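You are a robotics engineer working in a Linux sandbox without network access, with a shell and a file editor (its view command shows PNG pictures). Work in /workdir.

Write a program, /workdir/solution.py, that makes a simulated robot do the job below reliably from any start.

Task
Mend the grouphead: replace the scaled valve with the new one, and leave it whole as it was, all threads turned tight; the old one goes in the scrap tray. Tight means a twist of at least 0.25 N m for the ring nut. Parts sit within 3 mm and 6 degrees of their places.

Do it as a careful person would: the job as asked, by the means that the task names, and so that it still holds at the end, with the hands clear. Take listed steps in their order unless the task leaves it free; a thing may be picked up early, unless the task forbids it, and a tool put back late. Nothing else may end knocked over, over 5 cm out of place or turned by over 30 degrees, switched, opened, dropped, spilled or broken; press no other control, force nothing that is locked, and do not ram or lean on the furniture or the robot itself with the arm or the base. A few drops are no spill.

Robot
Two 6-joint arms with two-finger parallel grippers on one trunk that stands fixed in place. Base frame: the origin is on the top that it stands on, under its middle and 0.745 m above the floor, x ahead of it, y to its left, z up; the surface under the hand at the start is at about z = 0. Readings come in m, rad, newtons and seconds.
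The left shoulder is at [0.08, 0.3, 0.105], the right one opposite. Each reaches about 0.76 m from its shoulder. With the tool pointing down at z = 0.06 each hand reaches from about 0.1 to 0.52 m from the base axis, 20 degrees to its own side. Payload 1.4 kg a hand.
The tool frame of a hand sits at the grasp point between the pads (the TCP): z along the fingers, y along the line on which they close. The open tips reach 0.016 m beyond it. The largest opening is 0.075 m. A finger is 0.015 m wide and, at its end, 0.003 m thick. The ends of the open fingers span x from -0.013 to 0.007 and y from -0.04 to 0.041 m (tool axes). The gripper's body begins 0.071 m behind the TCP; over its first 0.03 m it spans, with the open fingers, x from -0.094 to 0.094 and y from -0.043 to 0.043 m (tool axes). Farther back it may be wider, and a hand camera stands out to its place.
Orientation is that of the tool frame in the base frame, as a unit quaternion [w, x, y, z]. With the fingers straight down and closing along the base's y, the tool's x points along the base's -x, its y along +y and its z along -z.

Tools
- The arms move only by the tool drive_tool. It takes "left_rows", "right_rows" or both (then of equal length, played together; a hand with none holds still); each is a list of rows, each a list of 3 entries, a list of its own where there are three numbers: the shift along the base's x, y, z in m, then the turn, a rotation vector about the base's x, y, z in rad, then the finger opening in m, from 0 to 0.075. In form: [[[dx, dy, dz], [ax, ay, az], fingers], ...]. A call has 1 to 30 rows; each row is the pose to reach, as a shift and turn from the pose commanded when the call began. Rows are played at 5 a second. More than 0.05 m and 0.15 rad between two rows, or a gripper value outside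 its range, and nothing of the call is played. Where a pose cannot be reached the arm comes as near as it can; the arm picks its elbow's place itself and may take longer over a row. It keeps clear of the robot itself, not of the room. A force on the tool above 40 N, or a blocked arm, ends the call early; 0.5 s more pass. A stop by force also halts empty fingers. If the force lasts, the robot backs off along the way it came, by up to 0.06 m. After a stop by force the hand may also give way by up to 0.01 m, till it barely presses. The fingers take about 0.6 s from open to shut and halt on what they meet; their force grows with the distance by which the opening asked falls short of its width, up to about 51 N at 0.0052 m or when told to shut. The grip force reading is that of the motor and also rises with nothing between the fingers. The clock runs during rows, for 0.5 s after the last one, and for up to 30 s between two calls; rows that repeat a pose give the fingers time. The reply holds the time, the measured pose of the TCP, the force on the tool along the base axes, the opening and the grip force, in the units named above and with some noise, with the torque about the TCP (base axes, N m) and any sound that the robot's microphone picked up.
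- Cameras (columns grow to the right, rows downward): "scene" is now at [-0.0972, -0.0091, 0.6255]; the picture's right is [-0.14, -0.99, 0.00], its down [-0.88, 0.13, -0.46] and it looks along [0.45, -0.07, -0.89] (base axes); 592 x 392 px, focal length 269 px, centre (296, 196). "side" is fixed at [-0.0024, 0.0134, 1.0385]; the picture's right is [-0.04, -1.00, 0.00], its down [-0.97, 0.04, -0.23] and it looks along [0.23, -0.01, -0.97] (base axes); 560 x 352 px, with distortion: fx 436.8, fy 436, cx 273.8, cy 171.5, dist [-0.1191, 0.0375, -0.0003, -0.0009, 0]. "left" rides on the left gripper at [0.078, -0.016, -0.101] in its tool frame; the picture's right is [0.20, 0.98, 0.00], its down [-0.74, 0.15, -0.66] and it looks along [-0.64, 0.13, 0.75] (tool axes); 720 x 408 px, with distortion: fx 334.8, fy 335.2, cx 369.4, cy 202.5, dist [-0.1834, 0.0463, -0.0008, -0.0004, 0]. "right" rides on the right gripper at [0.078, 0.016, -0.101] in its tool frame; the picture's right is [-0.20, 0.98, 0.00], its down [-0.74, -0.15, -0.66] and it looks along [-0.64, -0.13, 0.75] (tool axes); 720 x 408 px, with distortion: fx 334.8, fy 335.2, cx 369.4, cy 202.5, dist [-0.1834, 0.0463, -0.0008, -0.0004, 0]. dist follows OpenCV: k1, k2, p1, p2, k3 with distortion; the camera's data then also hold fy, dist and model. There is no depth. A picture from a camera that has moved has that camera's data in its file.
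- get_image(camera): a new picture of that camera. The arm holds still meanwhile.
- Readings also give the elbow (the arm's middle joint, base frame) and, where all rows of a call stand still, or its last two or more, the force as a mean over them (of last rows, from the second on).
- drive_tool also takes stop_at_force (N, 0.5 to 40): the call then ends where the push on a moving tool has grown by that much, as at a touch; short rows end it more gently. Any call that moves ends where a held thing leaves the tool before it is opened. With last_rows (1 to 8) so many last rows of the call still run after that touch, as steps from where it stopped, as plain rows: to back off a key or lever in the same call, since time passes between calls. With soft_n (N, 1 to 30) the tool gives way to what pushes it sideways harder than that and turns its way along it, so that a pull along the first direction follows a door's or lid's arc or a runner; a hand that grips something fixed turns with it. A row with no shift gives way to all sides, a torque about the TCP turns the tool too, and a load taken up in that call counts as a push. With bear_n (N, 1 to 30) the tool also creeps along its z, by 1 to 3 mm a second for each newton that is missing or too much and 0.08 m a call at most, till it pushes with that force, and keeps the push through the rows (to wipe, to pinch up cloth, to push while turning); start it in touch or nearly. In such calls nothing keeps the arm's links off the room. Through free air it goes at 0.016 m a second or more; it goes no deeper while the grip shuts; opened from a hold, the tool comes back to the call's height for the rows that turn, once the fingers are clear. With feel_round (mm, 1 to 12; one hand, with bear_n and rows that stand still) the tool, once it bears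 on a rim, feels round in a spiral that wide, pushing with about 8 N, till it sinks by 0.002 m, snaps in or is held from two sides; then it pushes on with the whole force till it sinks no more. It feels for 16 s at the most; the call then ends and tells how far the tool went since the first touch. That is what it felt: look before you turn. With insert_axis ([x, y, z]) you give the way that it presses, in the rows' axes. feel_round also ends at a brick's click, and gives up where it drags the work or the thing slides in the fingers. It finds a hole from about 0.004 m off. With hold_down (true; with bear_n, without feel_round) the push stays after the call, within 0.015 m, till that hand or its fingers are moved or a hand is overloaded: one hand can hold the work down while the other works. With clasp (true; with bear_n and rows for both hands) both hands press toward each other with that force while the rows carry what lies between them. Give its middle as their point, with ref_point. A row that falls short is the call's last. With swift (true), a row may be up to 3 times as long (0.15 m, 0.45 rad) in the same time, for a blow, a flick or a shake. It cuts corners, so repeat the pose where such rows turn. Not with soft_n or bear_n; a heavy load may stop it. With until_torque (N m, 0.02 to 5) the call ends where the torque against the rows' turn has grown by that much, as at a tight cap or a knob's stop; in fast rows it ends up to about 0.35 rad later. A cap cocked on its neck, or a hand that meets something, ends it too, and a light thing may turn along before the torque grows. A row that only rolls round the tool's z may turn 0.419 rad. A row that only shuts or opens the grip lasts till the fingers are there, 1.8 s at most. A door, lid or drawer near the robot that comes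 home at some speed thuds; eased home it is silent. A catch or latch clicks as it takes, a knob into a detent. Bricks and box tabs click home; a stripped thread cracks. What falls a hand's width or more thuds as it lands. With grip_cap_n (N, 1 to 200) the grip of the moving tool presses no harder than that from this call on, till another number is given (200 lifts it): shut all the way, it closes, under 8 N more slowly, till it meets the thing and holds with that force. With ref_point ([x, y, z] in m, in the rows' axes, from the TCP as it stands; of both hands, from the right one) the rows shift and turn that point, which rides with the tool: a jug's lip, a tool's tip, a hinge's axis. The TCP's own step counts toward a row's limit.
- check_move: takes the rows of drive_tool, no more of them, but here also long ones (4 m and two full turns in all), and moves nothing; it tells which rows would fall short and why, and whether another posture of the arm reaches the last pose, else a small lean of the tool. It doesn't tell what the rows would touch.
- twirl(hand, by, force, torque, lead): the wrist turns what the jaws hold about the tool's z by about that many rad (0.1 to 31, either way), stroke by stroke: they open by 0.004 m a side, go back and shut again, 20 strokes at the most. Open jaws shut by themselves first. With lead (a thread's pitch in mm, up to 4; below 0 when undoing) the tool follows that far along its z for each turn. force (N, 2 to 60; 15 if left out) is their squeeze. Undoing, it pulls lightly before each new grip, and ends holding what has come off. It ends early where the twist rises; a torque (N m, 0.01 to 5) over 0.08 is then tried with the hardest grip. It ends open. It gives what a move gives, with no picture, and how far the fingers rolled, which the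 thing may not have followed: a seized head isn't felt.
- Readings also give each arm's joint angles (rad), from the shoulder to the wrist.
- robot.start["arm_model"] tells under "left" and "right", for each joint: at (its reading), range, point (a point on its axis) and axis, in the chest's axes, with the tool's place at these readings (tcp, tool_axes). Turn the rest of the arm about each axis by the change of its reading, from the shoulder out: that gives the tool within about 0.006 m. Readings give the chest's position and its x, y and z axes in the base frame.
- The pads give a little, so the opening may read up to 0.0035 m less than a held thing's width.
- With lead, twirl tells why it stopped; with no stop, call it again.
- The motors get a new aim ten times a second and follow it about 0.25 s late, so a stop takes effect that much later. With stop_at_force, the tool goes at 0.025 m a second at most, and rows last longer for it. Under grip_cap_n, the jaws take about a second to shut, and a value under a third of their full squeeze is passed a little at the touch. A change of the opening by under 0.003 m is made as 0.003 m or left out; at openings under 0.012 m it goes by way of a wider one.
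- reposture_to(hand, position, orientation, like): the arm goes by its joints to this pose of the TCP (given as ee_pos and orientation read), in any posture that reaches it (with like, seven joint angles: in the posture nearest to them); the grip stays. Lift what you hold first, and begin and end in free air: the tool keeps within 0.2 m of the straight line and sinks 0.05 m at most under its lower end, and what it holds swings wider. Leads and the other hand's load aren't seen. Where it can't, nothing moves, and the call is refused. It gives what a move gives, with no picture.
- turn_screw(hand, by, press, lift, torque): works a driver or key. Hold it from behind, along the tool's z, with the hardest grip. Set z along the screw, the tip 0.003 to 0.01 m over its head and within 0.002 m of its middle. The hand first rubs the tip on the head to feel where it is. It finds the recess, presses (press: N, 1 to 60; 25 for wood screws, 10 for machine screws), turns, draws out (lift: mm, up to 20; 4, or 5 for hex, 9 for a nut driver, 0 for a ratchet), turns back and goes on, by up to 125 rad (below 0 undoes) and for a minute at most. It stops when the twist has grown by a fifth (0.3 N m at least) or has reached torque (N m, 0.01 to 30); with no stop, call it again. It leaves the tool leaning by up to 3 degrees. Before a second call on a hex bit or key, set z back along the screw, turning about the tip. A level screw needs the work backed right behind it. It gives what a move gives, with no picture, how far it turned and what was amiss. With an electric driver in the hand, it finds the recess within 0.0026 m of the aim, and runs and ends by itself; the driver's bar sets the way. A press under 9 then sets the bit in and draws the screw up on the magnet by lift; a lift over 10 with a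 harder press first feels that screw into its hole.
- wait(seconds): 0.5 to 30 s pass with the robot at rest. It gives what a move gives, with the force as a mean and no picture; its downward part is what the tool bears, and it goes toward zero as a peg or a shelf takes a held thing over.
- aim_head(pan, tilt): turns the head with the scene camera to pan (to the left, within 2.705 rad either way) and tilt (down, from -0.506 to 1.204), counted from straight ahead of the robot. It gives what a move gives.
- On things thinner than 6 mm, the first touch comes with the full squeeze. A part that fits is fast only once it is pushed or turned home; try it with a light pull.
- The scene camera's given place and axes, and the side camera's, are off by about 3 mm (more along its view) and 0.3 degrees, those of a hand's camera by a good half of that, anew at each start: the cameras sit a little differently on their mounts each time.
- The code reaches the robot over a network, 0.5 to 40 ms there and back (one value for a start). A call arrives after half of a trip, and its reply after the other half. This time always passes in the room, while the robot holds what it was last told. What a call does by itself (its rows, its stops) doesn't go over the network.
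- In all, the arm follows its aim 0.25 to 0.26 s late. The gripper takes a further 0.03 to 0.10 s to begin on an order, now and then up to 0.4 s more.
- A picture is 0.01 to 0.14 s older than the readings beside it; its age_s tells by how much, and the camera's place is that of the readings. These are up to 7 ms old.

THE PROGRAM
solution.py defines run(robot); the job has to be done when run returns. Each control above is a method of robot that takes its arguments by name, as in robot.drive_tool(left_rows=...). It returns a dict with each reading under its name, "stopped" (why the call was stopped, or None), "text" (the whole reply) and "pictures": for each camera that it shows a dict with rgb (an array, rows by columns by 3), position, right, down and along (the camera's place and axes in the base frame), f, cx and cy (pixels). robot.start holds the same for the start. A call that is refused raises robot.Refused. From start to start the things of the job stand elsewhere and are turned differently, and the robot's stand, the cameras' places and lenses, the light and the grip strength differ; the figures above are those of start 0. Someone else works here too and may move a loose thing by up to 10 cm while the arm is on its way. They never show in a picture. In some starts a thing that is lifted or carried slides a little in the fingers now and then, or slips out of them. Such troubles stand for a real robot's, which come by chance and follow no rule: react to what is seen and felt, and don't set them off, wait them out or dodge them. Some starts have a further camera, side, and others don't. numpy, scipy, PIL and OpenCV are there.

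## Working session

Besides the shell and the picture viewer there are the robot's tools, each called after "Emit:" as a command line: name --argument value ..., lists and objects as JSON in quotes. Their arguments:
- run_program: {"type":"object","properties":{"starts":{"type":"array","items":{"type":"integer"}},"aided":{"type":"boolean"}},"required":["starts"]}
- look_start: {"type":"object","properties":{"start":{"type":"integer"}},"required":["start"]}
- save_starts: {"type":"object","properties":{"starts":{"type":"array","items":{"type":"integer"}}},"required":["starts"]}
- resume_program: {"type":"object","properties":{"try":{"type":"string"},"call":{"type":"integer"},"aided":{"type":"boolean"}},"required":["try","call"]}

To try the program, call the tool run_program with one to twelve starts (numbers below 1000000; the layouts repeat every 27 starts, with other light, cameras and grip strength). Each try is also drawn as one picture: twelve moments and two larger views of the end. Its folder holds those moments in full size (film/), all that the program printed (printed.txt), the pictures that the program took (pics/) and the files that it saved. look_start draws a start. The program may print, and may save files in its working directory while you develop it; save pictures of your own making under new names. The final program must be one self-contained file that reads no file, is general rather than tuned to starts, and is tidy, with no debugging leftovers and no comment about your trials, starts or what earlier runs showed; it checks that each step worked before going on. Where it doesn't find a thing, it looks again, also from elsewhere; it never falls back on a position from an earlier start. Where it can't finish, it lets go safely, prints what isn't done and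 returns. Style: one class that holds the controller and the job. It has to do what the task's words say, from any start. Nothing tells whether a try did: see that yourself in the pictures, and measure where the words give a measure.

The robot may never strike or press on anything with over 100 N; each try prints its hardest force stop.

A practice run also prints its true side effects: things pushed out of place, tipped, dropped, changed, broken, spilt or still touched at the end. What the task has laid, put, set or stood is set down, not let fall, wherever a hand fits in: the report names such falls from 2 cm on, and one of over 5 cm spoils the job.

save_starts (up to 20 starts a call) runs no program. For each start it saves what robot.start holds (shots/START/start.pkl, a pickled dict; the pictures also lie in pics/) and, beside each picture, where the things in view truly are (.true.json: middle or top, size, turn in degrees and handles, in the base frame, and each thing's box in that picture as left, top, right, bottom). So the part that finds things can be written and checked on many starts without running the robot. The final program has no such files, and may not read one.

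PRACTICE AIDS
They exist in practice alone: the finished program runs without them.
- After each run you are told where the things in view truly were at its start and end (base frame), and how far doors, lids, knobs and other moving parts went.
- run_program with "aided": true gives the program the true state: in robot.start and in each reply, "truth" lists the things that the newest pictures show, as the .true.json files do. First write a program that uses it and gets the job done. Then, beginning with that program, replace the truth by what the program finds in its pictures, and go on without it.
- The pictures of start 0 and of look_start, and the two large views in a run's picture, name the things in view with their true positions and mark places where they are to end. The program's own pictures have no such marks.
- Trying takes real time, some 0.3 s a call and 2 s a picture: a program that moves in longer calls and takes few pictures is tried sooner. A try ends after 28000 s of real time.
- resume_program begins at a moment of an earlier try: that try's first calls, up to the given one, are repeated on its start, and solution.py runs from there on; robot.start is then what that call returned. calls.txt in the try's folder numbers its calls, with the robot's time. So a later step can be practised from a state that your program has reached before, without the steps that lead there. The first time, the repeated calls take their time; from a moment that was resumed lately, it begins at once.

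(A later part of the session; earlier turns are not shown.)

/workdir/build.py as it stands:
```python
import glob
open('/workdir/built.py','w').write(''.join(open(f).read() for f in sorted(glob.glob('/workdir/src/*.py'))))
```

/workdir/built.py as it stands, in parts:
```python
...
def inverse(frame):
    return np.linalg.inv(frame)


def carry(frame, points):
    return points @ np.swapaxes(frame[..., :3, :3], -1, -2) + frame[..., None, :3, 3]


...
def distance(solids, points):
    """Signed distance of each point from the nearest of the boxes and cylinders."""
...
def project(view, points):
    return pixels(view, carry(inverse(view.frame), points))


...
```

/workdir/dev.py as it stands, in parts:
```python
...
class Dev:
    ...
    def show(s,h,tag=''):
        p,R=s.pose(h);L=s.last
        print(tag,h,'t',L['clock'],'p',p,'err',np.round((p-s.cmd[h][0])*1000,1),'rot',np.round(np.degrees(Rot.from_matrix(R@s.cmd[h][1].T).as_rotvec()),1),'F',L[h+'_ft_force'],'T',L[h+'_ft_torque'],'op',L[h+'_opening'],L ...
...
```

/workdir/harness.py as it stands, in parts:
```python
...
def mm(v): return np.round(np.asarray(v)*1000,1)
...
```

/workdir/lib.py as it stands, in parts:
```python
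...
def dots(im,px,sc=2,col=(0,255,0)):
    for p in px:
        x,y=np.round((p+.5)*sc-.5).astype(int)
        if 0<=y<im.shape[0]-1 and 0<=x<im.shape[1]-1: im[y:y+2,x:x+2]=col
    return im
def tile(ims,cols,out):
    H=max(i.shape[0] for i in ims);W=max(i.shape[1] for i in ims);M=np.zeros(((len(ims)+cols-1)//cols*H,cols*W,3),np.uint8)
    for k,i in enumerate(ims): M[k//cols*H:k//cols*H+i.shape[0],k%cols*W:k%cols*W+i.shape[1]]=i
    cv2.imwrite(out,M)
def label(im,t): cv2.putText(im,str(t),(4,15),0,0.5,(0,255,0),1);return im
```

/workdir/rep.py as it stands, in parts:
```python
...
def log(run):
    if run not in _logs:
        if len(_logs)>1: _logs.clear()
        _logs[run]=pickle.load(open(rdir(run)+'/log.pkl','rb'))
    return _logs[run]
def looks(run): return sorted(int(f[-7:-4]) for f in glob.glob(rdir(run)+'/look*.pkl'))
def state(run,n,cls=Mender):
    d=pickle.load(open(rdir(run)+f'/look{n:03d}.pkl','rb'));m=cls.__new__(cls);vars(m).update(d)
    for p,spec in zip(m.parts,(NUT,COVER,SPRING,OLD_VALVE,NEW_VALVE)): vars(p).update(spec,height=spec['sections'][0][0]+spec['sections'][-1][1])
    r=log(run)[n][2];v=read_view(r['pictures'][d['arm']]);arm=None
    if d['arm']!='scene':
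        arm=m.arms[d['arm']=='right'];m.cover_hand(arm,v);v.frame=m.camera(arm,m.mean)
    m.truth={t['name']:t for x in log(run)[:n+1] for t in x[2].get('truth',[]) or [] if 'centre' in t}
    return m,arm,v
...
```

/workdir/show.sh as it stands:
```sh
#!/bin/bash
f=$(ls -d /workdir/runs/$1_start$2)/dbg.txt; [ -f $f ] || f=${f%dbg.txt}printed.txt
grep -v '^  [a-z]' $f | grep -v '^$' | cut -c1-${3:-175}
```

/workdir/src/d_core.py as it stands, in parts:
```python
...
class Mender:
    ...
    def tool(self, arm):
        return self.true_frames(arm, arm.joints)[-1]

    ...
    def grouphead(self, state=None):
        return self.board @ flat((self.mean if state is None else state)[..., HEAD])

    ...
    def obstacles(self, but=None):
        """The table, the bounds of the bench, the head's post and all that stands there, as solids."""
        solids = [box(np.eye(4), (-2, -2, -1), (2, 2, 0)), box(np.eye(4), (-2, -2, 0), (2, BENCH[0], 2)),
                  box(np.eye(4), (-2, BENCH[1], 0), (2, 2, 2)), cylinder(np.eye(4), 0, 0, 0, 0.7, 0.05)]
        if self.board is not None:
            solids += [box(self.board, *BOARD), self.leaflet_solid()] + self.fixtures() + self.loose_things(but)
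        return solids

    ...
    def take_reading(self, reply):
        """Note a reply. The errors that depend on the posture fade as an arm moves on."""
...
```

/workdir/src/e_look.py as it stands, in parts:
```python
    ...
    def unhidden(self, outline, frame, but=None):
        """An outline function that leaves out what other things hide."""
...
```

```bash
cd /workdir; python build.py; cp built.py old/built_022.py; for s in 51 52; do echo "#### $s"; ./show.sh 022 $s 165| sed -n '/put_in new/,$p' | grep -v "plan new valve none" | head -42; done
```

```text
#### 51
== step 159 put_in new valve
 plan new valve: left cost 0.86 lean 5 pitch 5 gape 0.044 inhand [ 5.2  0.  57.8] 1.9s
 plan new valve: right cost 4.50 lean 57 pitch 42 gape 0.044 inhand [45.2  0.  42.2] 47.9s
 plan new valve: right cost 7.04 lean 100 pitch 0 gape 0.044 inhand [49.7  0.   3.7] 6.7s
 confirm 161 new valve 81/104 moved [-0.5 -0.  -0. ] before err [ 1.2 -1.  -0.2] tilt 100/99 after err [ 0.7 -1.  -0.2] tilt 99/99
   !! 173 drive_tool ['stopped in row 3 (right hand): the held thing left the tool; the commanded pose is now the measured one']
Mishap: the new valve slipped out of the fingers
 near 181 new valve [392. -74.  25.] merit 1.38 [394.9 -69.8  21.7] err [ 1.5 -0.7  0.7] tilt 99/99 27s
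 plan new valve: left cost 0.86 lean 5 pitch 5 gape 0.044 inhand [ 5.2  0.  57.8] 1.9s
 plan new valve: right cost 4.50 lean 57 pitch 42 gape 0.044 inhand [45.2  0.  42.2] 37.5s
 plan new valve: right cost 6.88 lean 100 pitch 1 gape 0.044 inhand [49.7  0.   3.7] 6.4s
 confirm 183 new valve 84/104 moved [-0.3 -0.5 -0.2] before err [ 1.5 -0.7  0.7] tilt 99/99 after err [ 1.1 -1.2  0.6] tilt 99/99
 held 190 new valve seen 0.71 foot [-2.4  1.8 -0.8] before err [ 1.4 -2.7 -0.1] tilt 99/98 after err [-0.9 -0.9 -0.3] tilt 98/98
 lower 193 new valve n=2 miss [-2.  -1.4 -0.6] F [-3.2, -1.2, 7.5]
 plan new valve: right cost 3.41 lean 57 pitch 42 gape 0.044 inhand [45.2  0.  42.2] 2.2s
 confirm 198 new valve 100/115 moved [ 1.5 -0.   0.1] before err [-4.  -0.4 -0. ] tilt 99/99 after err [-2.5 -0.5  0.1] tilt 99/99
Mishap: the fingers missed the new valve
 near 218 new valve [ 224. -224.   25.] merit 1.27 [ 235.4 -236.1    9. ] err [ 0.3 -0.2  0. ] tilt 98/99 23s
 plan new valve: right cost 3.30 lean 57 pitch 41 gape 0.044 inhand [45.2  0.  42.2] 1.7s
 confirm 220 new valve 98/114 moved [-2.4 -0.6  0.2] before err [ 0.3 -0.2  0. ] tilt 98/99 after err [-2.1 -0.8  0.2] tilt 98/99
   !! 231 drive_tool ['stopped in row 3 (right hand): the held thing left the tool; the commanded pose is now the measured one']
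Mishap: the new valve slipped out of the fingers
 near 240 new valve [ 224. -226.   25.] merit 1.32 [ 234.2 -235.9    8.5] err [ 0.   0.1 -0.5] tilt 98/99 21s
 plan new valve: right cost 3.40 lean 57 pitch 41 gape 0.044 inhand [45.2  0.  42.2] 1.9s
 confirm 242 new valve 97/114 moved [-2.  -0.8  0.2] before err [ 0.   0.1 -0.5] tilt 98/99 after err [-2.  -0.7 -0.3] tilt 98/99
   !! 253 drive_tool ['stopped in row 3 (right hand): the held thing left the tool; the commanded pose is now the measured one']
Mishap: the new valve slipped out of the fingers
== step 253 withdraw
Not done: fit the new valve; fit the valve spring; fit the valve cover; fit the ring nut; tighten the ring nut
#### 52
== step 165 put_in new valve
 plan new valve: left cost 0.87 lean 5 pitch 5 gape 0.044 inhand [ 5.2  0.  57.8] 2.8s
 plan new valve: left cost 4.52 lean 57 pitch 42 gape 0.044 inhand [45.2  0.  42.2] 45.2s
 plan new valve: right cost 6.97 lean 114 pitch 1 gape 0.044 inhand [47.8  0.  -9.3] 3.7s
 confirm 167 new valve 76/99 moved [-0.  -0.4 -0.1] before err [ 0.3 -0.1  0.5] tilt 115/115 after err [ 0.2 -0.5  0.4] tilt 115/115
 held 178 new valve seen 0.59 foot [-0.9  0.7 -0.3] before err [ 0.2 -1.   1.1] tilt 99/100 after err [-0.7 -0.2  0.9] tilt 99/100
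 lower 182 new valve n=2 miss [-0.7 -0.5  1.3] F [1.4, 1.5, 8.6]
 plan new valve: right cost 3.45 lean 57 pitch 42 gape 0.044 inhand [45.2  0.  42.2] 5.1s
 confirm 187 new valve 106/114 moved [-0.8 -0.3  0.2] before err [-0.7 -0.5 -0. ] tilt 99/99 after err [-1.4 -0.8  0.1] tilt 99/99
Mishap: the fingers missed the new valve
 near 207 new valve [ 238. -224.   25.] merit 1.35 [ 246.8 -234.2    7.9] err [ 0.4  0.2 -1.1] tilt 98/99 36s
 plan new valve: right cost 3.90 lean 64 pitch 34 gape 0.044 inhand [47.4  0.  35.7] 3.8s
 confirm 210 new valve 98/116 moved [-2.1 -0.6  0.1] before err [ 0.4  0.2 -1.1] tilt 98/99 after err [-1.7 -0.4 -1. ] tilt 98/99
 held 225 new valve seen 0.77 foot [-0.5 -1.7 -1.1] before err [2.9 1.7 7.3] tilt 3/4 after err [2.8 0.6 6.2] tilt 4/4
 lower 233 new valve n=1 miss [ 13.4 -13.6  34.6] F [3.9, -1.3, 2.1]
 lower 236 new valve n=1 miss [ 2.6  3.1 31.1] F [-0.2, -0.6, 0.6]
 lower 239 new valve n=1 miss [ 1.6  5.5 30.9] F [-2.0, -2.5, 1.2]
 lower 242 new valve n=1 miss [ 1.5  4.8 31.1] F [-2.9, -2.3, -0.8]
Mishap: the new valve does not go down
 held 246 new valve seen 0.74 foot [0.5 0.9 0.1] before err [2.5 0.8 6.2] tilt 1/1 after err [2.6 1.2 6.3] tilt 1/1
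 lower 254 new valve n=6 miss [2.8 3.4 6.2] F [-1.5, -1.5, 5.1]
 lower 257 new valve n=1 miss [-0.1  0.5  6.8] F [-3.2, -4.7, 2.2]
 lower 260 new valve n=1 miss [-0.7 -0.1  7.2] F [-5.3, -8.6, 4.2]
 lower 263 new valve n=1 miss [-0.1  0.1  7.4] F [-4.5, -6.8, 2.4]
Mishap: the new valve does not go down
 held 267 new valve seen 0.71 foot [-1.6 -3.7  0.6] before err [6.4 5.6 5.5] tilt 1/13 after err [5.8 3.9 6. ] tilt 4/13
 lower 279 new valve n=5 miss [ 2.5  2.9 23.5] F [1.3, 2.7, 2.0]
 lower 284 new valve n=3 miss [2.3 4.  7.7] F [-1.3, -1.1, 4.4]
 lower 287 new valve n=1 miss [-0.7 -0.5  7.7] F [-6.4, -9.0, 2.4]
 lower 290 new valve n=1 miss [-0.   0.1  7.7] F [-5.7, -7.3, 3.6]
Mishap: the new valve does not go down
== step 291 withdraw
 plan new valve: left cost 1.63 lean 0 pitch 0 gape 0.044 inhand [ 0.  0. 58.] 0.7s
 plan new valve: right cost 5.27 lean 57 pitch 42 gape 0.044 inhand [45.2  0.  42.2] 15.1s
 held 295 new valve seen 0.66 foot [ 0.8 -1.1  3.5] before err [-2.3  0.1 -6.1] tilt 99/111 after err [-1.7 -0.6 -4.6] tilt 103/111
 lower 299 new valve n=2 miss [ 1.5  0.4 -0.7] F [-1.3, -0.9, 5.7]
Not done: fit the new valve; fit the valve spring; fit the valve cover; fit the ring nut; tighten the ring nut
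```

```bash
cd /workdir; grep -E "look (2[12][0-9]|24[0-9]) " runs/022_start52/dbg.txt; cat > t.py <<'E'
from rep import *
ims=[]
for run,n in (((22,52),221),((22,52),225),((22,52),210),((22,51),220)):
    if n not in looks(run): print('no',n,[k for k in looks(run) if abs(k-n)<8]);continue
    m,arm,v=state(run,n);im=bgr(v,1.3)
    for ed,fr in((m.board_edges,m.board),(m.grouphead_edges,m.grouphead())):
        e=m.unhidden(ed,fr)((inverse(fr)@v.frame)[:3,3]);dots(im,project(v,carry(fr,e[:,:3])),1.3)
    ims.append(label(im,n))
tile(ims,2,'tmp/a.png')
for S,r in((51,(161,174)),(51,(198,208)),(51,(220,232)),(52,(187,197))):
  L=log((22,S));h='right'
  for i in range(*r):
    k=L[i][1];r=L[i][2]
    if L[i][0]=='drive_tool' and h+'_rows' in k: print(S,i,len(k[h+'_rows']),mm(k[h+'_rows'][-1][0]),k[h+'_rows'][-1][2],r[h+'_ee_pos'],r[h+'_opening'],r[h+'_gripper_force'],r[h+'_ft_force'])
E
python t.py; grep settle runs/022_start51/dbg.txt | tail -12
```

```text
  look 210 right ok=False found [29.  0.] [0.94 0.  ] jump [2.1 0.7 1.3] [ 0.1 -0.7 -0.2] head [-0.4 -0.2 -1.8]
  look 225 right ok=True found [ 6. 29.] [0.67 0.69] jump [ 2.5 -3.5 -0.3] [-0.3  0.1 -0.7] head [  1.2   0.9 -19.9]
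  look 246 right ok=True found [ 2. 34.] [0.67 0.76] jump [ 1.  -0.7  0. ] [-0.1 -0.1 -0.2] head [  1.7   1.5 -21.2]
no 221 [225]
51 162 3 [ -4.9   3.7 -22.9] 0.044 [0.3577, -0.035, 0.0529] 0.0441 0.0 [-1.5, -2.2, 0.6]
51 163 2 [3.2 5.4 5.8] 0.044 [0.3576, -0.033, 0.0541] 0.0441 0.0 [-1.6, -1.9, -0.6]
51 164 3 [ -3.5  -4.4 -29.4] 0.044 [0.3583, -0.0323, 0.0378] 0.0441 0.0 [1.7, 0.7, 6.0]
51 165 2 [ 0.2 -0.3 -4.9] 0.044 [0.3588, -0.0319, 0.0373] 0.0441 0.0 [0.5, -0.8, 7.7]
51 166 2 [ 0.5 -0.1  0.7] 0.044 [0.359, -0.0319, 0.0372] 0.0441 0.0 [0.3, -2.0, 5.7]
51 167 2 [ 0.1 -0.1 -0.1] 0.044 [0.3597, -0.0318, 0.0371] 0.0441 0.1 [-0.8, -1.2, 6.3]
51 168 2 [-0.2 -0.9  0.1] 0.044 [0.3593, -0.0321, 0.0372] 0.0441 0.0 [0.5, -0.3, 6.8]
51 169 2 [-0. -0. -0.] 0.044 [0.3593, -0.0321, 0.0372] 0.0441 0.1 [0.6, -1.1, 6.8]
51 170 2 [0. 0. 0.] 0.044 [0.3592, -0.0321, 0.0372] 0.0441 0.1 [1.2, 1.2, 6.7]
51 171 2 [ 3.   0.8 16.6] 0.044 [0.3596, -0.0332, 0.0386] 0.0441 0.0 [-1.6, -1.4, -0.1]
51 172 2 [0. 0. 0.] 0.0 [0.3598, -0.0331, 0.0386] 0.0068 42.0 [-2.0, -2.0, 0.1]
51 173 5 [-0.5 -0.5 48.9] 0.0 [0.36, -0.0332, 0.0616] 0.0 0.1 [0.3, 0.0, -0.6]
51 199 3 [  2.3   2.9 -20.2] 0.044 [0.2639, -0.2593, 0.0262] 0.0437 0.0 [-3.1, 0.9, -0.2]
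51 200 4 [ -4.7   1.3 -25.6] 0.044 [0.2642, -0.2593, 0.0124] 0.0437 0.0 [2.0, -0.4, 9.4]
51 201 2 [-6.3  1.1 -1.6] 0.044 [0.2607, -0.2605, 0.0111] 0.0437 0.3 [-1.0, -1.9, 10.7]
51 202 2 [-0.3  2.2 -0.3] 0.044 [0.2604, -0.2603, 0.0109] 0.0437 0.1 [-0.3, -2.8, 11.7]
51 203 2 [0.5 0.8 0.4] 0.044 [0.2605, -0.2604, 0.0109] 0.0437 0.5 [1.5, -3.0, 12.2]
51 204 2 [-0.  0. -0.] 0.044 [0.2605, -0.2602, 0.0109] 0.0437 0.5 [0.9, -4.0, 12.6]
51 205 2 [ 0. -0.  0.] 0.044 [0.2605, -0.2602, 0.0109] 0.0437 0.1 [0.6, -4.6, 11.4]
51 206 2 [0. 0. 0.] 0.044 [0.2605, -0.2602, 0.0109] 0.0437 0.3 [0.6, -3.4, 11.8]
51 207 2 [ 6.5 -5.  14.5] 0.044 [0.2608, -0.2609, 0.0128] 0.0437 0.0 [0.0, -0.9, 2.0]
51 221 3 [ -3.2   0.9 -20.1] 0.044 [0.2542, -0.2568, 0.0278] 0.0448 0.0 [-0.2, 0.4, 1.7]
51 222 4 [ -0.2   0.  -25.1] 0.044 [0.2543, -0.2565, 0.0104] 0.0448 0.0 [-0.4, -1.0, 8.4]
51 223 2 [-1.7 -0.2 -1.2] 0.044 [0.2542, -0.257, 0.0103] 0.0448 0.1 [-0.9, 1.6, 9.2]
51 224 2 [-0.9  0.1 -0.9] 0.044 [0.2541, -0.2563, 0.0105] 0.0448 0.1 [-2.0, -0.9, 10.0]
51 225 2 [-0.2 -0.3 -0.6] 0.044 [0.2541, -0.2563, 0.0105] 0.0448 0.1 [0.1, 0.4, 10.6]
51 226 2 [-0. -0. -0.] 0.044 [0.2541, -0.2563, 0.0105] 0.0448 0.0 [-1.2, 0.0, 9.8]
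51 227 2 [0. 0. 0.] 0.044 [0.2541, -0.2563, 0.0105] 0.0448 0.1 [-0.7, 0.4, 11.3]
51 228 2 [0. 0. 0.] 0.044 [0.2541, -0.2563, 0.0105] 0.0448 0.0 [-1.3, 0.0, 10.8]
51 229 2 [ 2.7 -0.5 13.7] 0.044 [0.2544, -0.2562, 0.0122] 0.0448 0.2 [-1.2, -0.4, 1.2]
51 230 2 [0. 0. 0.] 0.0 [0.2544, -0.2561, 0.0123] 0.0065 31.1 [-1.6, 0.0, 1.7]
51 231 5 [ 0.7 -0.1 47.5] 0.0 [0.2541, -0.2556, 0.0312] 0.0 0.0 [-0.7, 0.0, -2.2]
52 188 3 [ -6.7   3.2 -18.4] 0.044 [0.2666, -0.2556, 0.0411] 0.0435 0.0 [0.4, 0.0, 0.4]
52 189 4 [ -1.7  -1.9 -25.9] 0.044 [0.2659, -0.256, 0.0284] 0.0435 0.0 [-0.8, 0.3, 10.1]
52 190 2 [-3.   0.2 -1.2] 0.044 [0.2661, -0.2557, 0.0292] 0.0435 0.1 [0.2, -0.5, 12.5]
52 191 2 [-2.6  1.  -0.9] 0.044 [0.2645, -0.2564, 0.0295] 0.0435 0.0 [0.5, -3.4, 12.1]
52 192 2 [-0.4 -0.3 -0.6] 0.044 [0.2644, -0.2564, 0.0294] 0.0435 0.1 [2.0, -4.5, 13.2]
52 193 2 [ 0.2 -0.   0. ] 0.044 [0.2644, -0.2564, 0.0294] 0.0435 0.0 [3.1, -4.2, 13.3]
52 194 2 [0. 0. 0.] 0.044 [0.2644, -0.2564, 0.0294] 0.0435 0.0 [1.7, -4.1, 12.8]
52 195 2 [0. 0. 0.] 0.044 [0.2644, -0.2564, 0.0294] 0.0435 0.0 [2.5, -3.5, 12.9]
52 196 3 [ 6.8 -1.2 20. ] 0.044 [0.2649, -0.2565, 0.0303] 0.0435 0.0 [0.5, -1.1, 2.8]
  settle 148 n=1 miss [-0.9  0.2 -0.7]
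  settle 163 n=2 miss [-0.5 -0.2 -1.6]
  settle 170 n=7 miss [0.9 0.8 6.2]
  settle 184 n=1 miss [-0.  -0.1 -0.2]
  settle 185 n=1 miss [-0.1 -0.3  0. ]
  settle 191 n=1 miss [ 0.5 -0.5 -1.7]
  settle 199 n=1 miss [ 1.8 -0.3 -0.1]
  settle 206 n=7 miss [-1.9 -1.9  9.9]
  settle 221 n=1 miss [-0.9  0.2  0.8]
  settle 228 n=7 miss [-1.   0.6  8.5]
  settle 243 n=1 miss [ 1.  1. -2.]
  settle 250 n=7 miss [-1.8 -0.5  7.9]
```

View /workdir/tmp/a.png

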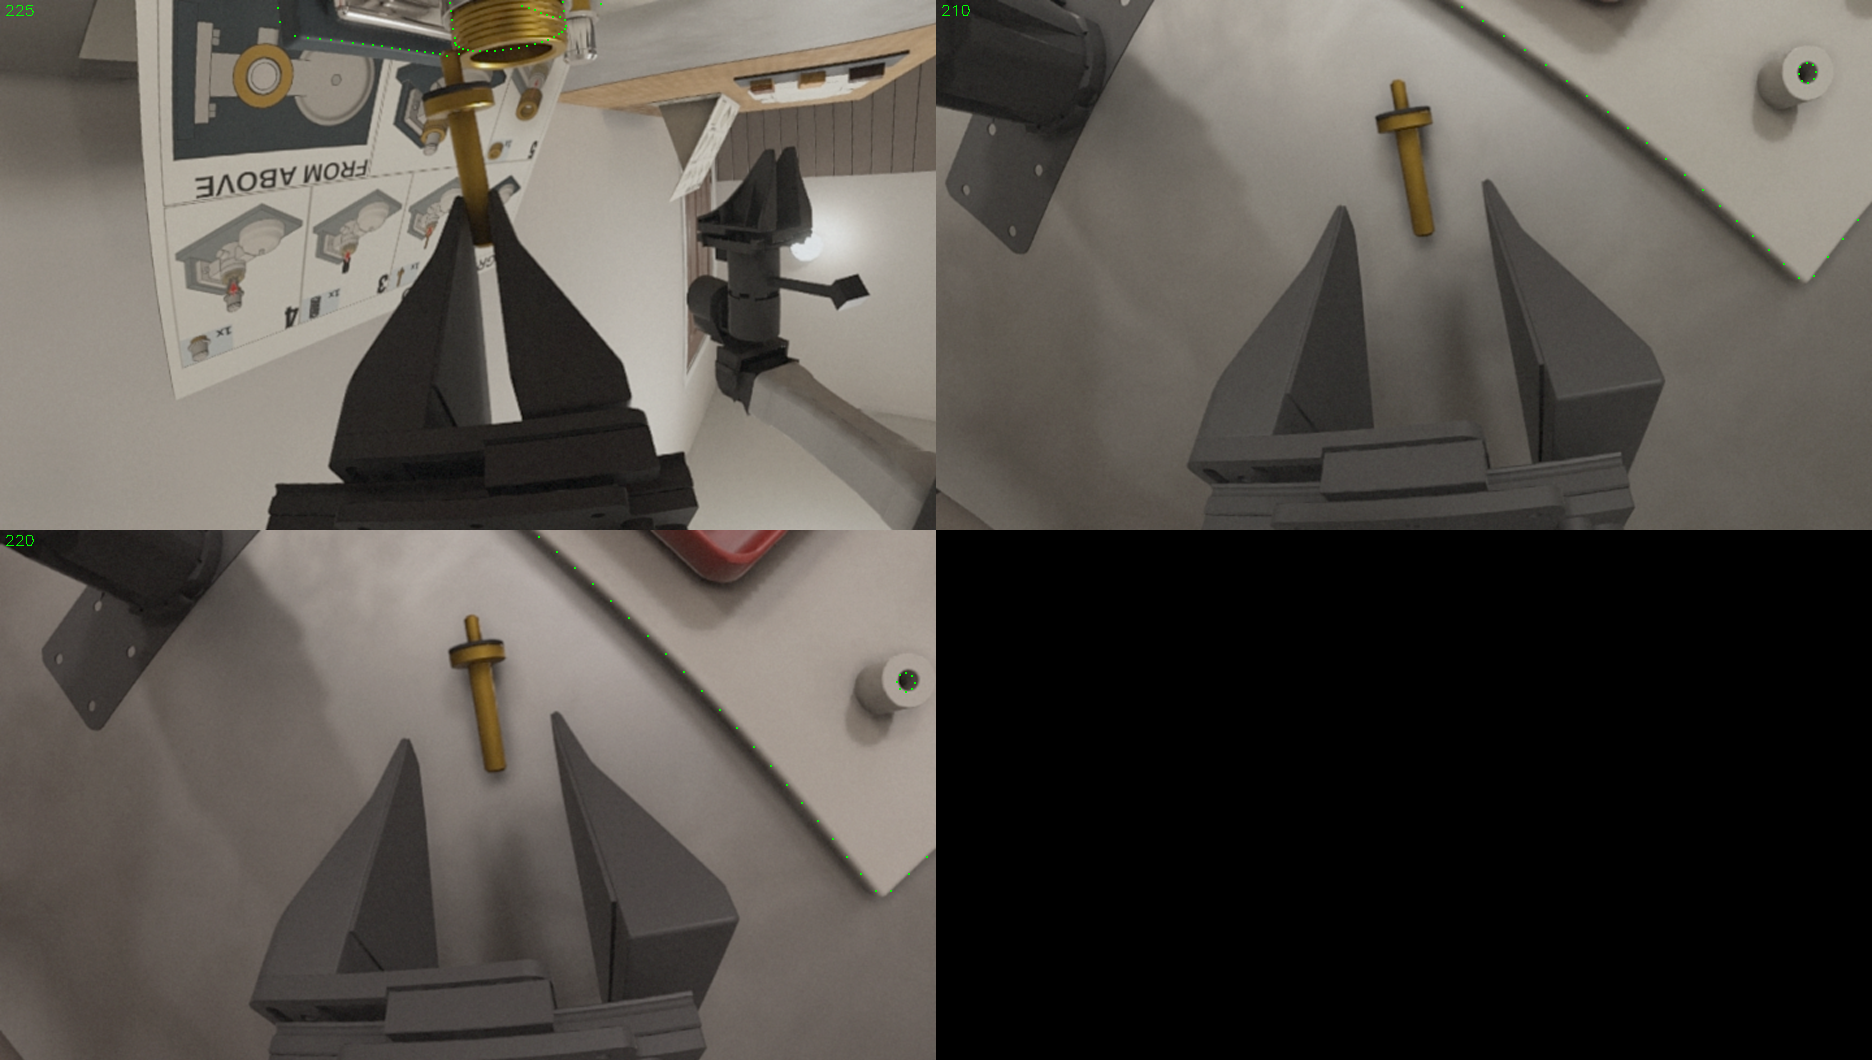

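```bash
cd /workdir; cat > t.py <<'E'
from rep import *
for S,n,c in((51,161,169),(51,198,205),(51,220,227),(51,242,249),(52,187,194),(52,210,213),(29,0,0),(48,0,0)):
    if not n: os.system(f"./show.sh 022 {S} 150| sed -n '/put_in new/,/put_in valve spring/p' | grep -v none; grep -E 'settle.*n=7' runs/022_start{S}/dbg.txt");continue
    m,arm,v=state((22,S),n);m.take_reading(log((22,S))[c][2]);t=m.tool(arm)
    f=FINGER_BALLS+[0,0.022,0,0];B=np.vstack([f,f*[1,-1,1,1],HAND_BALLS]);g=distance(m.obstacles(but=m.new_valve),carry(t,B[:,:3]))-B[:,3];o=np.argsort(g)[:3]
    print(S,n,'tcp',mm(t[:3,3]),'axes z',t[2,:3].round(2),'gaps',mm(g[o]),mm(B[o,:3]).tolist(),'T',m.reading[arm.name+'_ft_torque'],'F',m.reading[arm.name+'_ft_force'],'xaxis',t[:3,0].round(2))
E
python t.py
```

```text
== step 181 put_in new valve
 plan new valve: left cost 0.85 lean 0 pitch 0 gape 0.044 inhand [-0.  0. 58.] 0.6s
 plan new valve: right cost 4.47 lean 57 pitch 42 gape 0.044 inhand [45.2  0.  42.2] 27.7s
 plan new valve: right cost 7.28 lean 122 pitch 7 gape 0.044 inhand [ 45.8   0.  -15.8] 5.4s
 confirm 184 new valve 74/97 moved [ 0.4  0.2 -0. ] before err [ 0.5 -0.8  0.7] tilt 115/115 after err [ 1.  -0.6  0.6] tilt 115/115
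 held 196 new valve seen 0.12 foot [-0.8  2.4 -4.2] before err [-5.   4.4 23.6] tilt 99/48 after err [-5.7  6.4 21.6] tilt 95/48
 lower 204 new valve n=3 miss [ 0.8 -0.3  2.2] F [-1.7, -1.1, 13.4]
 plan new valve: right cost 3.46 lean 57 pitch 42 gape 0.044 inhand [45.2  0.  42.2] 3.0s
 confirm 210 new valve 105/115 moved [-3.1 -0.3  0.3] before err [-0.2  0.7 -0. ] tilt 99/99 after err [-3.3  0.5  0.2] tilt 99/99
Mishap: the fingers missed the new valve
 near 230 new valve [ 198. -182.   25.] merit 1.41 [ 202.6 -186.5    9.3] err [-0.2 -0.4  0.3] tilt 98/99 20s
 plan new valve: right cost 3.30 lean 57 pitch 41 gape 0.044 inhand [45.2  0.  42.2] 2.0s
 confirm 232 new valve 93/114 moved [-0.3  0.3 -0. ] before err [-0.2 -0.4  0.3] tilt 98/99 after err [-0.4 -0.1  0.3] tilt 98/99
   !! 243 drive_tool ['stopped in row 3 (right hand): the held thing left the tool; the commanded pose is now the measured one']
Mishap: the new valve slipped out of the fingers
 near 252 new valve [ 188. -184.   25.] merit 1.44 [ 195.7 -191.     9.7] err [-0.1  0.1  0.7] tilt 98/99 20s
 plan new valve: right cost 3.24 lean 57 pitch 41 gape 0.044 inhand [45.2  0.  42.2] 1.7s
 confirm 254 new valve 96/115 moved [-1.7 -0.   0. ] before err [-0.1  0.1  0.7] tilt 98/99 after err [-1.8  0.1  0.7] tilt 98/99
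 held 268 new valve seen 0.83 foot [-1.1 -0.8  0. ] before err [1.4 1.  0.5] tilt 1/3 after err [0.9 0.8 0.5] tilt 3/3
 lower 283 new valve n=8 miss [2.2 4.6 1.8] F [0.4, -0.3, 2.4]
 on_stack 288 new valve views 1 merit 0.92 [-0.2  0.2 -0.7] err [-4.   3.2 -0.7] tilt 0/0
== step 288 put_in valve spring
  settle 218 n=7 miss [-2.6  0.4  9.3]
  settle 240 n=7 miss [-1.7 -0.2  7.4]
  settle 262 n=7 miss [-0.8  0.3  6.6]
  settle 275 n=7 miss [-0.9 -0.8 -0.2]
== step 164 put_in new valve
 plan new valve: left cost 0.82 lean 5 pitch 5 gape 0.044 inhand [ 5.2 -0.  57.8] 2.1s
 plan new valve: left cost 4.40 lean 57 pitch 42 gape 0.044 inhand [-35.2   0.   35.6] 11.1s
 confirm 168 new valve 82/96 moved [ 0.  -0.9  0.5] before err [ 2.4 -0.7 -0.1] tilt 99/99 after err [ 2.5 -1.6  0.5] tilt 99/99
   !! 179 drive_tool ['stopped in row 6 (left hand): the held thing left the tool; the commanded pose is now the measured one']
Mishap: the new valve slipped out of the fingers
 near 188 new valve [ 364. -186.   25.] merit 1.37 [ 362.4 -189.4    8.6] err [ 0.9 -1.3 -0.4] tilt 99/99 20s
 plan new valve: left cost 0.83 lean 5 pitch 5 gape 0.044 inhand [ 5.2 -0.  57.8] 1.0s
 plan new valve: left cost 4.47 lean 57 pitch 42 gape 0.044 inhand [-35.2   0.   35.6] 5.7s
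 confirm 192 new valve 83/97 moved [ 1.  -1.1  1.2] before err [ 0.9 -1.3 -0.4] tilt 99/99 after err [ 1.9 -2.4  0.8] tilt 100/99
 held 206 new valve seen 0.03 foot [-0.8 -0.7 -1. ] before err [-15.5 -17.3 -10.9] tilt 1/76 after err [-15.9 -17.7 -11.9] tilt 2/76
 lower 209 new valve n=2 miss [ 0.8 -1.  -5.6] F [0.5, 1.4, 2.1]
 plan new valve: left cost 0.30 lean 5 pitch 5 gape 0.044 inhand [ 5.2 -0.  57.8] 0.5s
 confirm 215 new valve 17/97 moved [-1.8  5.4  0.2] before err [-12.2 -14.   22. ] tilt 0/99 after 
Mishap: the new valve is no longer where it was
 near 222 new valve [276. 264.  25.] merit 1.48 [268.9 256.9  21.3] err [0.9 0.  0.3] tilt 97/99 26s
 plan new valve: left cost 3.37 lean 64 pitch 33 gape 0.044 inhand [-47.4  -0.   35.7] 3.5s
 confirm 225 new valve 88/103 moved [0.4 0.7 0.9] before err [0.9 0.  0.3] tilt 97/99 after err [1.2 0.7 1.2] tilt 98/99
 held 233 new valve seen 0.70 foot [0.7 1.  0.1] before err [ 1.1 -0.9  0.5] tilt 1/1 after err [ 1.4 -0.2  0.6] tilt 1/1
 lower 243 new valve n=7 miss [2.1 1.6 1.2] F [-2.7, -2.8, 3.8]
 on_stack 248 new valve views 1 merit 0.71 [-0.9  1.4  9.3] err [-1.4  0.1  9.3] tilt 2/0
 on_stack 252 new valve views 2 merit 0.98 [0.3 0.3 0.5] err [0.7 0.8 0.5] tilt 0/0
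== step 252 put_in valve spring
  settle 176 n=7 miss [ 0.5 -0.9  1.6]
  settle 200 n=7 miss [ 0.6 -0.9  1.3]
51 161 tcp [365.5 -49.4  36.4] axes z [-0.02  0.   -1.  ] gaps [1.9 3.7 9.3] [[5.0, 23.0, 13.0], [4.0, 24.0, 3.0], [5.0, -23.0, 13.0]] T [0.37, 0.16, 0.1] F [0.6, -1.1, 6.8] xaxis [-0.32 -0.95 -0.02]
51 198 tcp [ 264.  -258.    24.5] axes z [ 0.67  0.   -0.74] gaps [10.9 10.9 10.9] [[-11.0, -24.0, 3.0], [-3.0, -23.0, 13.0], [-11.0, 24.0, 3.0]] T [-0.88, -0.95, -0.28] F [0.6, -4.6, 11.4] xaxis [-0.59  0.45  0.67]
51 220 tcp [ 257.6 -254.    23.8] axes z [ 0.67  0.   -0.74] gaps [10.1 10.2 10.2] [[-3.0, -23.0, 13.0], [-3.0, 23.0, 13.0], [-11.0, -24.0, 3.0]] T [-0.77, -0.82, 0.04] F [-0.7, 0.4, 11.3] xaxis [-0.61  0.42  0.67]
51 242 tcp [ 256.  -255.4   22.6] axes z [ 0.67  0.   -0.75] gaps [8.9 8.9 9.1] [[-3.0, -23.0, 13.0], [-3.0, 23.0, 13.0], [-11.0, -24.0, 3.0]] T [-0.83, -0.79, -0.05] F [-0.3, -0.8, 11.1] xaxis [-0.62  0.42  0.67]
52 187 tcp [ 264.6 -257.    28.5] axes z [ 0.69 -0.01 -0.72] gaps [14.  14.3 14.6] [[-75.0, 45.0, -85.0], [-75.0, 0.0, -85.0], [-11.0, 24.0, 3.0]] T [-0.98, -1.06, -0.39] F [1.7, -4.1, 12.8] xaxis [-0.52  0.5   0.69]
52 210 tcp [ 264. -254.   19.] axes z [ 0.57 -0.   -0.82] gaps [4.5 4.6 6.2] [[-3.0, 23.0, 13.0], [-3.0, -23.0, 13.0], [-11.0, 24.0, 3.0]] T [-0.22, 0.02, 0.11] F [-0.2, -0.8, 6.1] xaxis [-0.58  0.58  0.57]
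```

```bash
cd /workdir; ls; wc -l src/*.py; cat src/a_head.py src/b_geometry.py
```

```text
__pycache__
build.py
built.py
crop.py
dev.py
dev2.py
dry.py
ed.py
grid.py
harness.py
kin.py
lib.py
mont.py
old
pics
rep.py
runs
shots
show.sh
solution.py
src
start0
t.py
tmp
trk.py
vis.py
   78 src/a_head.py
  143 src/b_geometry.py
  253 src/c_vision.py
  334 src/d_core.py
  238 src/e_look.py
  152 src/f_find.py
  213 src/g_handle.py
  205 src/h_job.py
 1616 total
"""Replace the scaled valve of a grouphead with the new one.

The ring nut, the cover and the spring come off and are stood on the board, the old valve is laid
in the scrap tray, the new one goes in, and the rest goes back in reverse order. The hand cameras
track the edges of the board and the grouphead, which tells where the soft arms truly are.
Lengths are in metres and angles in radians.
"""
from itertools import product
from types import SimpleNamespace as Record

import cv2
import numpy as np
from scipy.spatial.transform import Rotation

X, Y, Z = np.eye(3)
HANDS = ('left', 'right')
JOINTS = [0, 1, 3, 4, 5, 6]
DARK, LIGHT, ANY, BRASS, RED, STRIPED = range(6)  # how a thing stands out from what lies behind it

# The shapes of the things. Board and grouphead have their origin under the valve's axis.
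BOARD_TOP = 0.012
BOARD = (-0.140, -0.250, 0.0), (0.110, 0.250, BOARD_TOP)
SOCKETS, SOCKET_TOP = ((0.0452, -0.1352), (0.0452, -0.1953)), 0.0275
PEG = (0.050, 0.120)
PLATE = (-0.1101, -0.060, BOARD_TOP), (0.065, 0.060, 0.0267)
UPRIGHT = (0.0503, -0.045, 0.020), (0.0625, 0.045, 0.0832)
MOUTH_TOP = 0.097
MOUTH = [(0.085, MOUTH_TOP, 0.018, BRASS)]
TRAY, TRAY_FLOOR = ((-0.045, -0.055, 0.0), (0.045, 0.055, 0.022)), 0.004
LEAFLET_LEAN = 0.48  # the leaflet has its origin in the middle of its front foot
LEAFLET = (0.0, -0.210, 0.0), (0.004, 0.210, 0.297)
LEAFLET_PANEL = (0.0, -0.194, 0.024), (0.0, -0.057, 0.118)
PITCH, THREAD = 0.002, 0.0064  # the nut's rise for each turn, and until it is free
TIGHT = 0.55  # the twist in N m as it is read, which includes the wrist's friction
ATTEMPTS = 8
BENCH = -0.47, 0.62  # the arms stay between these values of y

# The parts: sections (bottom, top, radius, look) along the axis, rings (height, radius) on the end
# faces, the height of the foot when fitted, the tilt when lying, the fingers' squeeze in newtons,
# and the heights and widths at which they may take it, the best first.
NUT = dict(name='ring nut', sections=[(0.0, 0.019, 0.0236, BRASS)], rings=[(0.0, 0.0185), (0.019, 0.0138)],
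           seat=0.087, lying=np.pi / 2, squeeze=40, holds=[(0.020, 0.047), (-0.001, 0.047)])
COVER = dict(name='valve cover', rings=[(0.0, 0.009), (0.046, 0.0097)],
             sections=[(0.0, 0.012, 0.0123, BRASS), (0.012, 0.015, 0.0175, ANY), (0.015, 0.043, 0.0127, ANY),
                       (0.043, 0.046, 0.0097, ANY)],
             seat=0.085, lying=1.73, squeeze=30, holds=[(0.039, 0.0254), (-0.006, 0.0246)])
SPRING = dict(name='valve spring', sections=[(0.001, 0.037, 0.0075, STRIPED)], rings=[],
              seat=0.079, lying=np.pi / 2, squeeze=15, holds=[(0.038, 0.0164), (0.027, 0.0164)])
NEW_VALVE = dict(name='new valve', rings=[],
                 sections=[(0.0, 0.012, 0.003, BRASS), (0.012, 0.014, 0.0105, DARK), (0.014, 0.019, 0.011, BRASS),
                           (0.019, 0.062, 0.004, BRASS)],
                 seat=0.060, lying=1.73, squeeze=30, holds=[(0.058, 0.008), (0.046, 0.008), (0.008, 0.022), (0.036, 0.008)])
OLD_VALVE = dict(NEW_VALVE, name='scaled valve',
                 sections=[(*shape, ANY if look == BRASS else look) for *shape, look in NEW_VALVE['sections']])

# The hand in the tool frame; a finger's y counts from its inner face.
OPEN, RELEASE = 0.075, 0.018
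DOWNWARD = np.diag([-1.0, 1.0, -1.0, 1.0])
FINGER_EDGES = [((0.0072, 0.0070, -0.0136), (0.0072, 0.0023, 0.0124), Y),
                ((0.0059, 0.0, 0.0144), (-0.0044, 0.0, 0.0144), Z),
                ((-0.0044, 0.0, 0.0144), (-0.0171, 0.0, 0.0001), -X),
                ((-0.0171, 0.0, 0.0001), (-0.0266, 0.0, -0.0139), -X)]
FINGER_HULL = np.array([(0.007, 0, 0.0145), (0.0075, 0.0025, 0.013), (-0.0045, 0, 0.0145), (-0.017, 0, 0),
                        (0.0075, 0.007, -0.014), (-0.027, 0, -0.014), (0.0075, 0.026, -0.050), (0.0075, 0.026, -0.072),
                        (0.0075, 0, -0.072), (-0.045, 0.003, -0.045), (-0.045, 0.003, -0.072)])
FINGER_BALLS = np.array([(0.005, 0.001, 0.013, 0.002), (-0.003, 0.001, 0.013, 0.002), (0.004, 0.002, 0.003, 0.004),
                         (-0.011, 0.002, 0.003, 0.004), (0.002, 0.003, -0.012, 0.006), (-0.020, 0.003, -0.012, 0.007),
                         (-0.002, 0.008, -0.030, 0.012), (-0.030, 0.006, -0.032, 0.012), (-0.004, 0.014, -0.055, 0.018),
                         (-0.045, 0.012, -0.056, 0.018)])
HAND_BALLS = np.array([(x, y, -0.085, 0.024) for x in (-0.075, -0.040, -0.005) for y in (-0.045, 0, 0.045)]
                      + [(0.085, 0, -0.110, 0.036), (0.040, 0, -0.130, 0.022),
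                         (-0.044, 0, -0.125, 0.045), (-0.044, 0, -0.166, 0.045)])

# The belief: for each arm the steady joint errors, the shift of its foot, the joint errors that
# depend on the posture and the error of its camera's mount; then how the grouphead has shifted.
STEADY, FOOT, PASSING, MOUNT = slice(0, 6), slice(6, 9), slice(9, 15), slice(15, 21)
ARM_SPREAD = np.r_[[0.03] * 6, 0.007, 0.007, 0.003, [0.004] * 6, 0.0012, 0.0012, 0.0022, [0.002] * 3]
HEAD = slice(42, 45)

# ---------------------------------------------------------------- geometry
# Poses are 4 x 4 matrices; these functions also take stacks of them.

def spin(vector):
    vector = np.asarray(vector, float)
    return Rotation.from_rotvec(vector.reshape(-1, 3)).as_matrix().reshape(vector.shape + (3,))


def pose(position=(0, 0, 0), rotation=np.eye(3)):
    position, rotation = np.asarray(position, float), np.asarray(rotation, float)
    result = np.zeros(np.broadcast_shapes(position.shape[:-1], rotation.shape[:-2]) + (4, 4))
    result[..., :3, :3], result[..., :3, 3], result[..., 3, 3] = rotation, position, 1
    return result


def turn(axis, angle):
    return pose(rotation=spin(np.multiply.outer(angle, axis)))


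def rise(height):
    return pose(np.multiply.outer(height, Z))


def flat(place):
    """The pose for (x, y, yaw) on the table."""
    place = np.asarray(place, float)
    return pose(place * [1, 1, 0], spin(place * Z))


def inverse(frame):
    return np.linalg.inv(frame)


def carry(frame, points):
    return points @ np.swapaxes(frame[..., :3, :3], -1, -2) + frame[..., None, :3, 3]


def length(vector):
    return np.linalg.norm(vector, axis=-1)


def unit(vector):
    return vector / (length(vector)[..., None] + 1e-12)


def turn_between(first, second):
    return Rotation.from_matrix(second[..., :3, :3] @ np.swapaxes(first[..., :3, :3], -1, -2)).as_rotvec()


def aligned(direction, onto):
    """The shortest rotation that takes one direction onto another."""
    axis = np.cross(direction, onto)
    angle = np.arctan2(length(axis), direction @ onto)
    return spin((unit(axis) if length(axis) > 1e-9 else X) * angle)


def blend(first, second, shares):
    """Poses on the straight way from one pose to another."""
    shares = np.asarray(shares, float)[:, None]
    return pose(first[:3, 3] + shares * (second[:3, 3] - first[:3, 3]),
                spin(shares * turn_between(first, second)) @ first[:3, :3])


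def box(frame, low, high):
    low, high = np.array(low), np.array(high)
    return inverse(frame @ pose((low + high) / 2)), (high - low) / 2


def cylinder(frame, x, y, bottom, top, radius):
    return inverse(frame @ pose([x, y, (bottom + top) / 2])), np.array([radius, (top - bottom) / 2])


def distance(solids, points):
    """Signed distance of each point from the nearest of the boxes and cylinders."""
    shape, points = points.shape[:-1], points.reshape(-1, 3).T.astype(np.float32)
    nearest = np.full(points.shape[1], 1.0, np.float32)
    for into, half in solids:
        into = into.astype(np.float32)
        local = np.abs(into[:3, :3] @ points + into[:3, 3:])
        if len(half) == 2:
            local = np.stack([np.hypot(local[0], local[1]), local[2]])
        local -= half[:, None].astype(np.float32)
        nearest = np.minimum(nearest, np.sqrt((np.maximum(local, 0) ** 2).sum(0)) + np.minimum(local.max(0), 0))
    return nearest.reshape(shape)


def in_sight(solids, points, eye, skip=0.004, slack=0.0):
    """Which points the eye sees past the solids."""
    steps = skip + 0.2 * np.linspace(0, 1, 40) ** 2
    way = eye - points
    along = np.minimum(steps, length(way)[:, None])[..., None] * unit(way)[:, None]
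    return distance(solids, points[:, None] + along).min(1) > slack


ROUND = turn(Z, np.arange(36) * np.pi / 18)


# -------------------------------------------------------------- kinematics

def read_chain(start, hand):
    """Link offsets, joint axes and limits of an arm with all its joints at zero."""
    model = start['arm_model'][hand]
    at, points, axes, limits = (np.array(model[key], float)[JOINTS] for key in ('at', 'point', 'axis', 'range'))
    frame = pose(start['chest position'], np.transpose(start['chest axes']))
    for i, (point, axis) in enumerate(zip(points.copy(), axes.copy())):
        points[i], axes[i] = carry(frame, point[None])[0], np.round(frame[:3, :3] @ axis)
        frame = frame @ pose(point) @ turn(unit(axis), -at[i]) @ pose(-point)
    tool = frame @ pose(model['tcp'], np.transpose(model['tool_axes']))
    points[4:, 0], points[:, 1] = points[5, 0], points[0, 1]
    return Record(offsets=np.diff(points, axis=0, prepend=0), axes=axes, limits=limits,
                  tool=pose(tool[:3, 3] - points[5], np.round(tool[:3, :3])))


def link_frames(chain, joints):
    """The frames after each of the six joints, then that of the tool."""
    frames = [np.eye(4)]
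    for i in range(6):
        frames.append(frames[-1] @ pose(chain.offsets[i], spin(joints[..., i, None] * chain.axes[i])))
    return frames[1:] + [frames[-1] @ chain.tool]


def solve_joints(chain, tool):
    """Closed-form inverse kinematics; a pose beyond the arm's length gives joints outside their limits."""
    wrist = tool @ inverse(chain.tool)
    reach = wrist[..., :3, 3] - chain.offsets[0]
    heading = np.arctan2(reach[..., 1], reach[..., 0])
    rest = spin(-heading[..., None] * Z) @ wrist[..., :3, :3]
    side = chain.axes[4, 0]
    pitch = np.arctan2(side * rest[..., 0, 1], side * rest[..., 2, 1]) % (2 * np.pi)
    shoulder, upper, fore, neck = (offset[2] + 1j * offset[0] for offset in chain.offsets[1:5])
    span = reach[..., 2] + 1j * length(reach[..., :2]) - shoulder - neck * np.exp(1j * pitch)
    cosine = (abs(span) ** 2 - abs(upper) ** 2 - abs(fore) ** 2) / (2 * abs(upper * fore))
    elbow = np.where(cosine < 0.98, np.arccos(np.clip(cosine, -1, 1)) - np.angle(fore / upper), -1)
    lift = np.angle(span / (upper + fore * np.exp(1j * elbow)))
    return np.stack([heading * chain.axes[0, 2], lift, elbow, pitch - lift - elbow,
                     np.arccos(np.clip(rest[..., 1, 1], -1, 1)),
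                     np.arctan2(side * rest[..., 1, 0], -side * rest[..., 1, 2])], -1)


def joint_room(chain, joints):
    return np.minimum(joints - chain.limits[:, 0], chain.limits[:, 1] - joints).min(-1)
```

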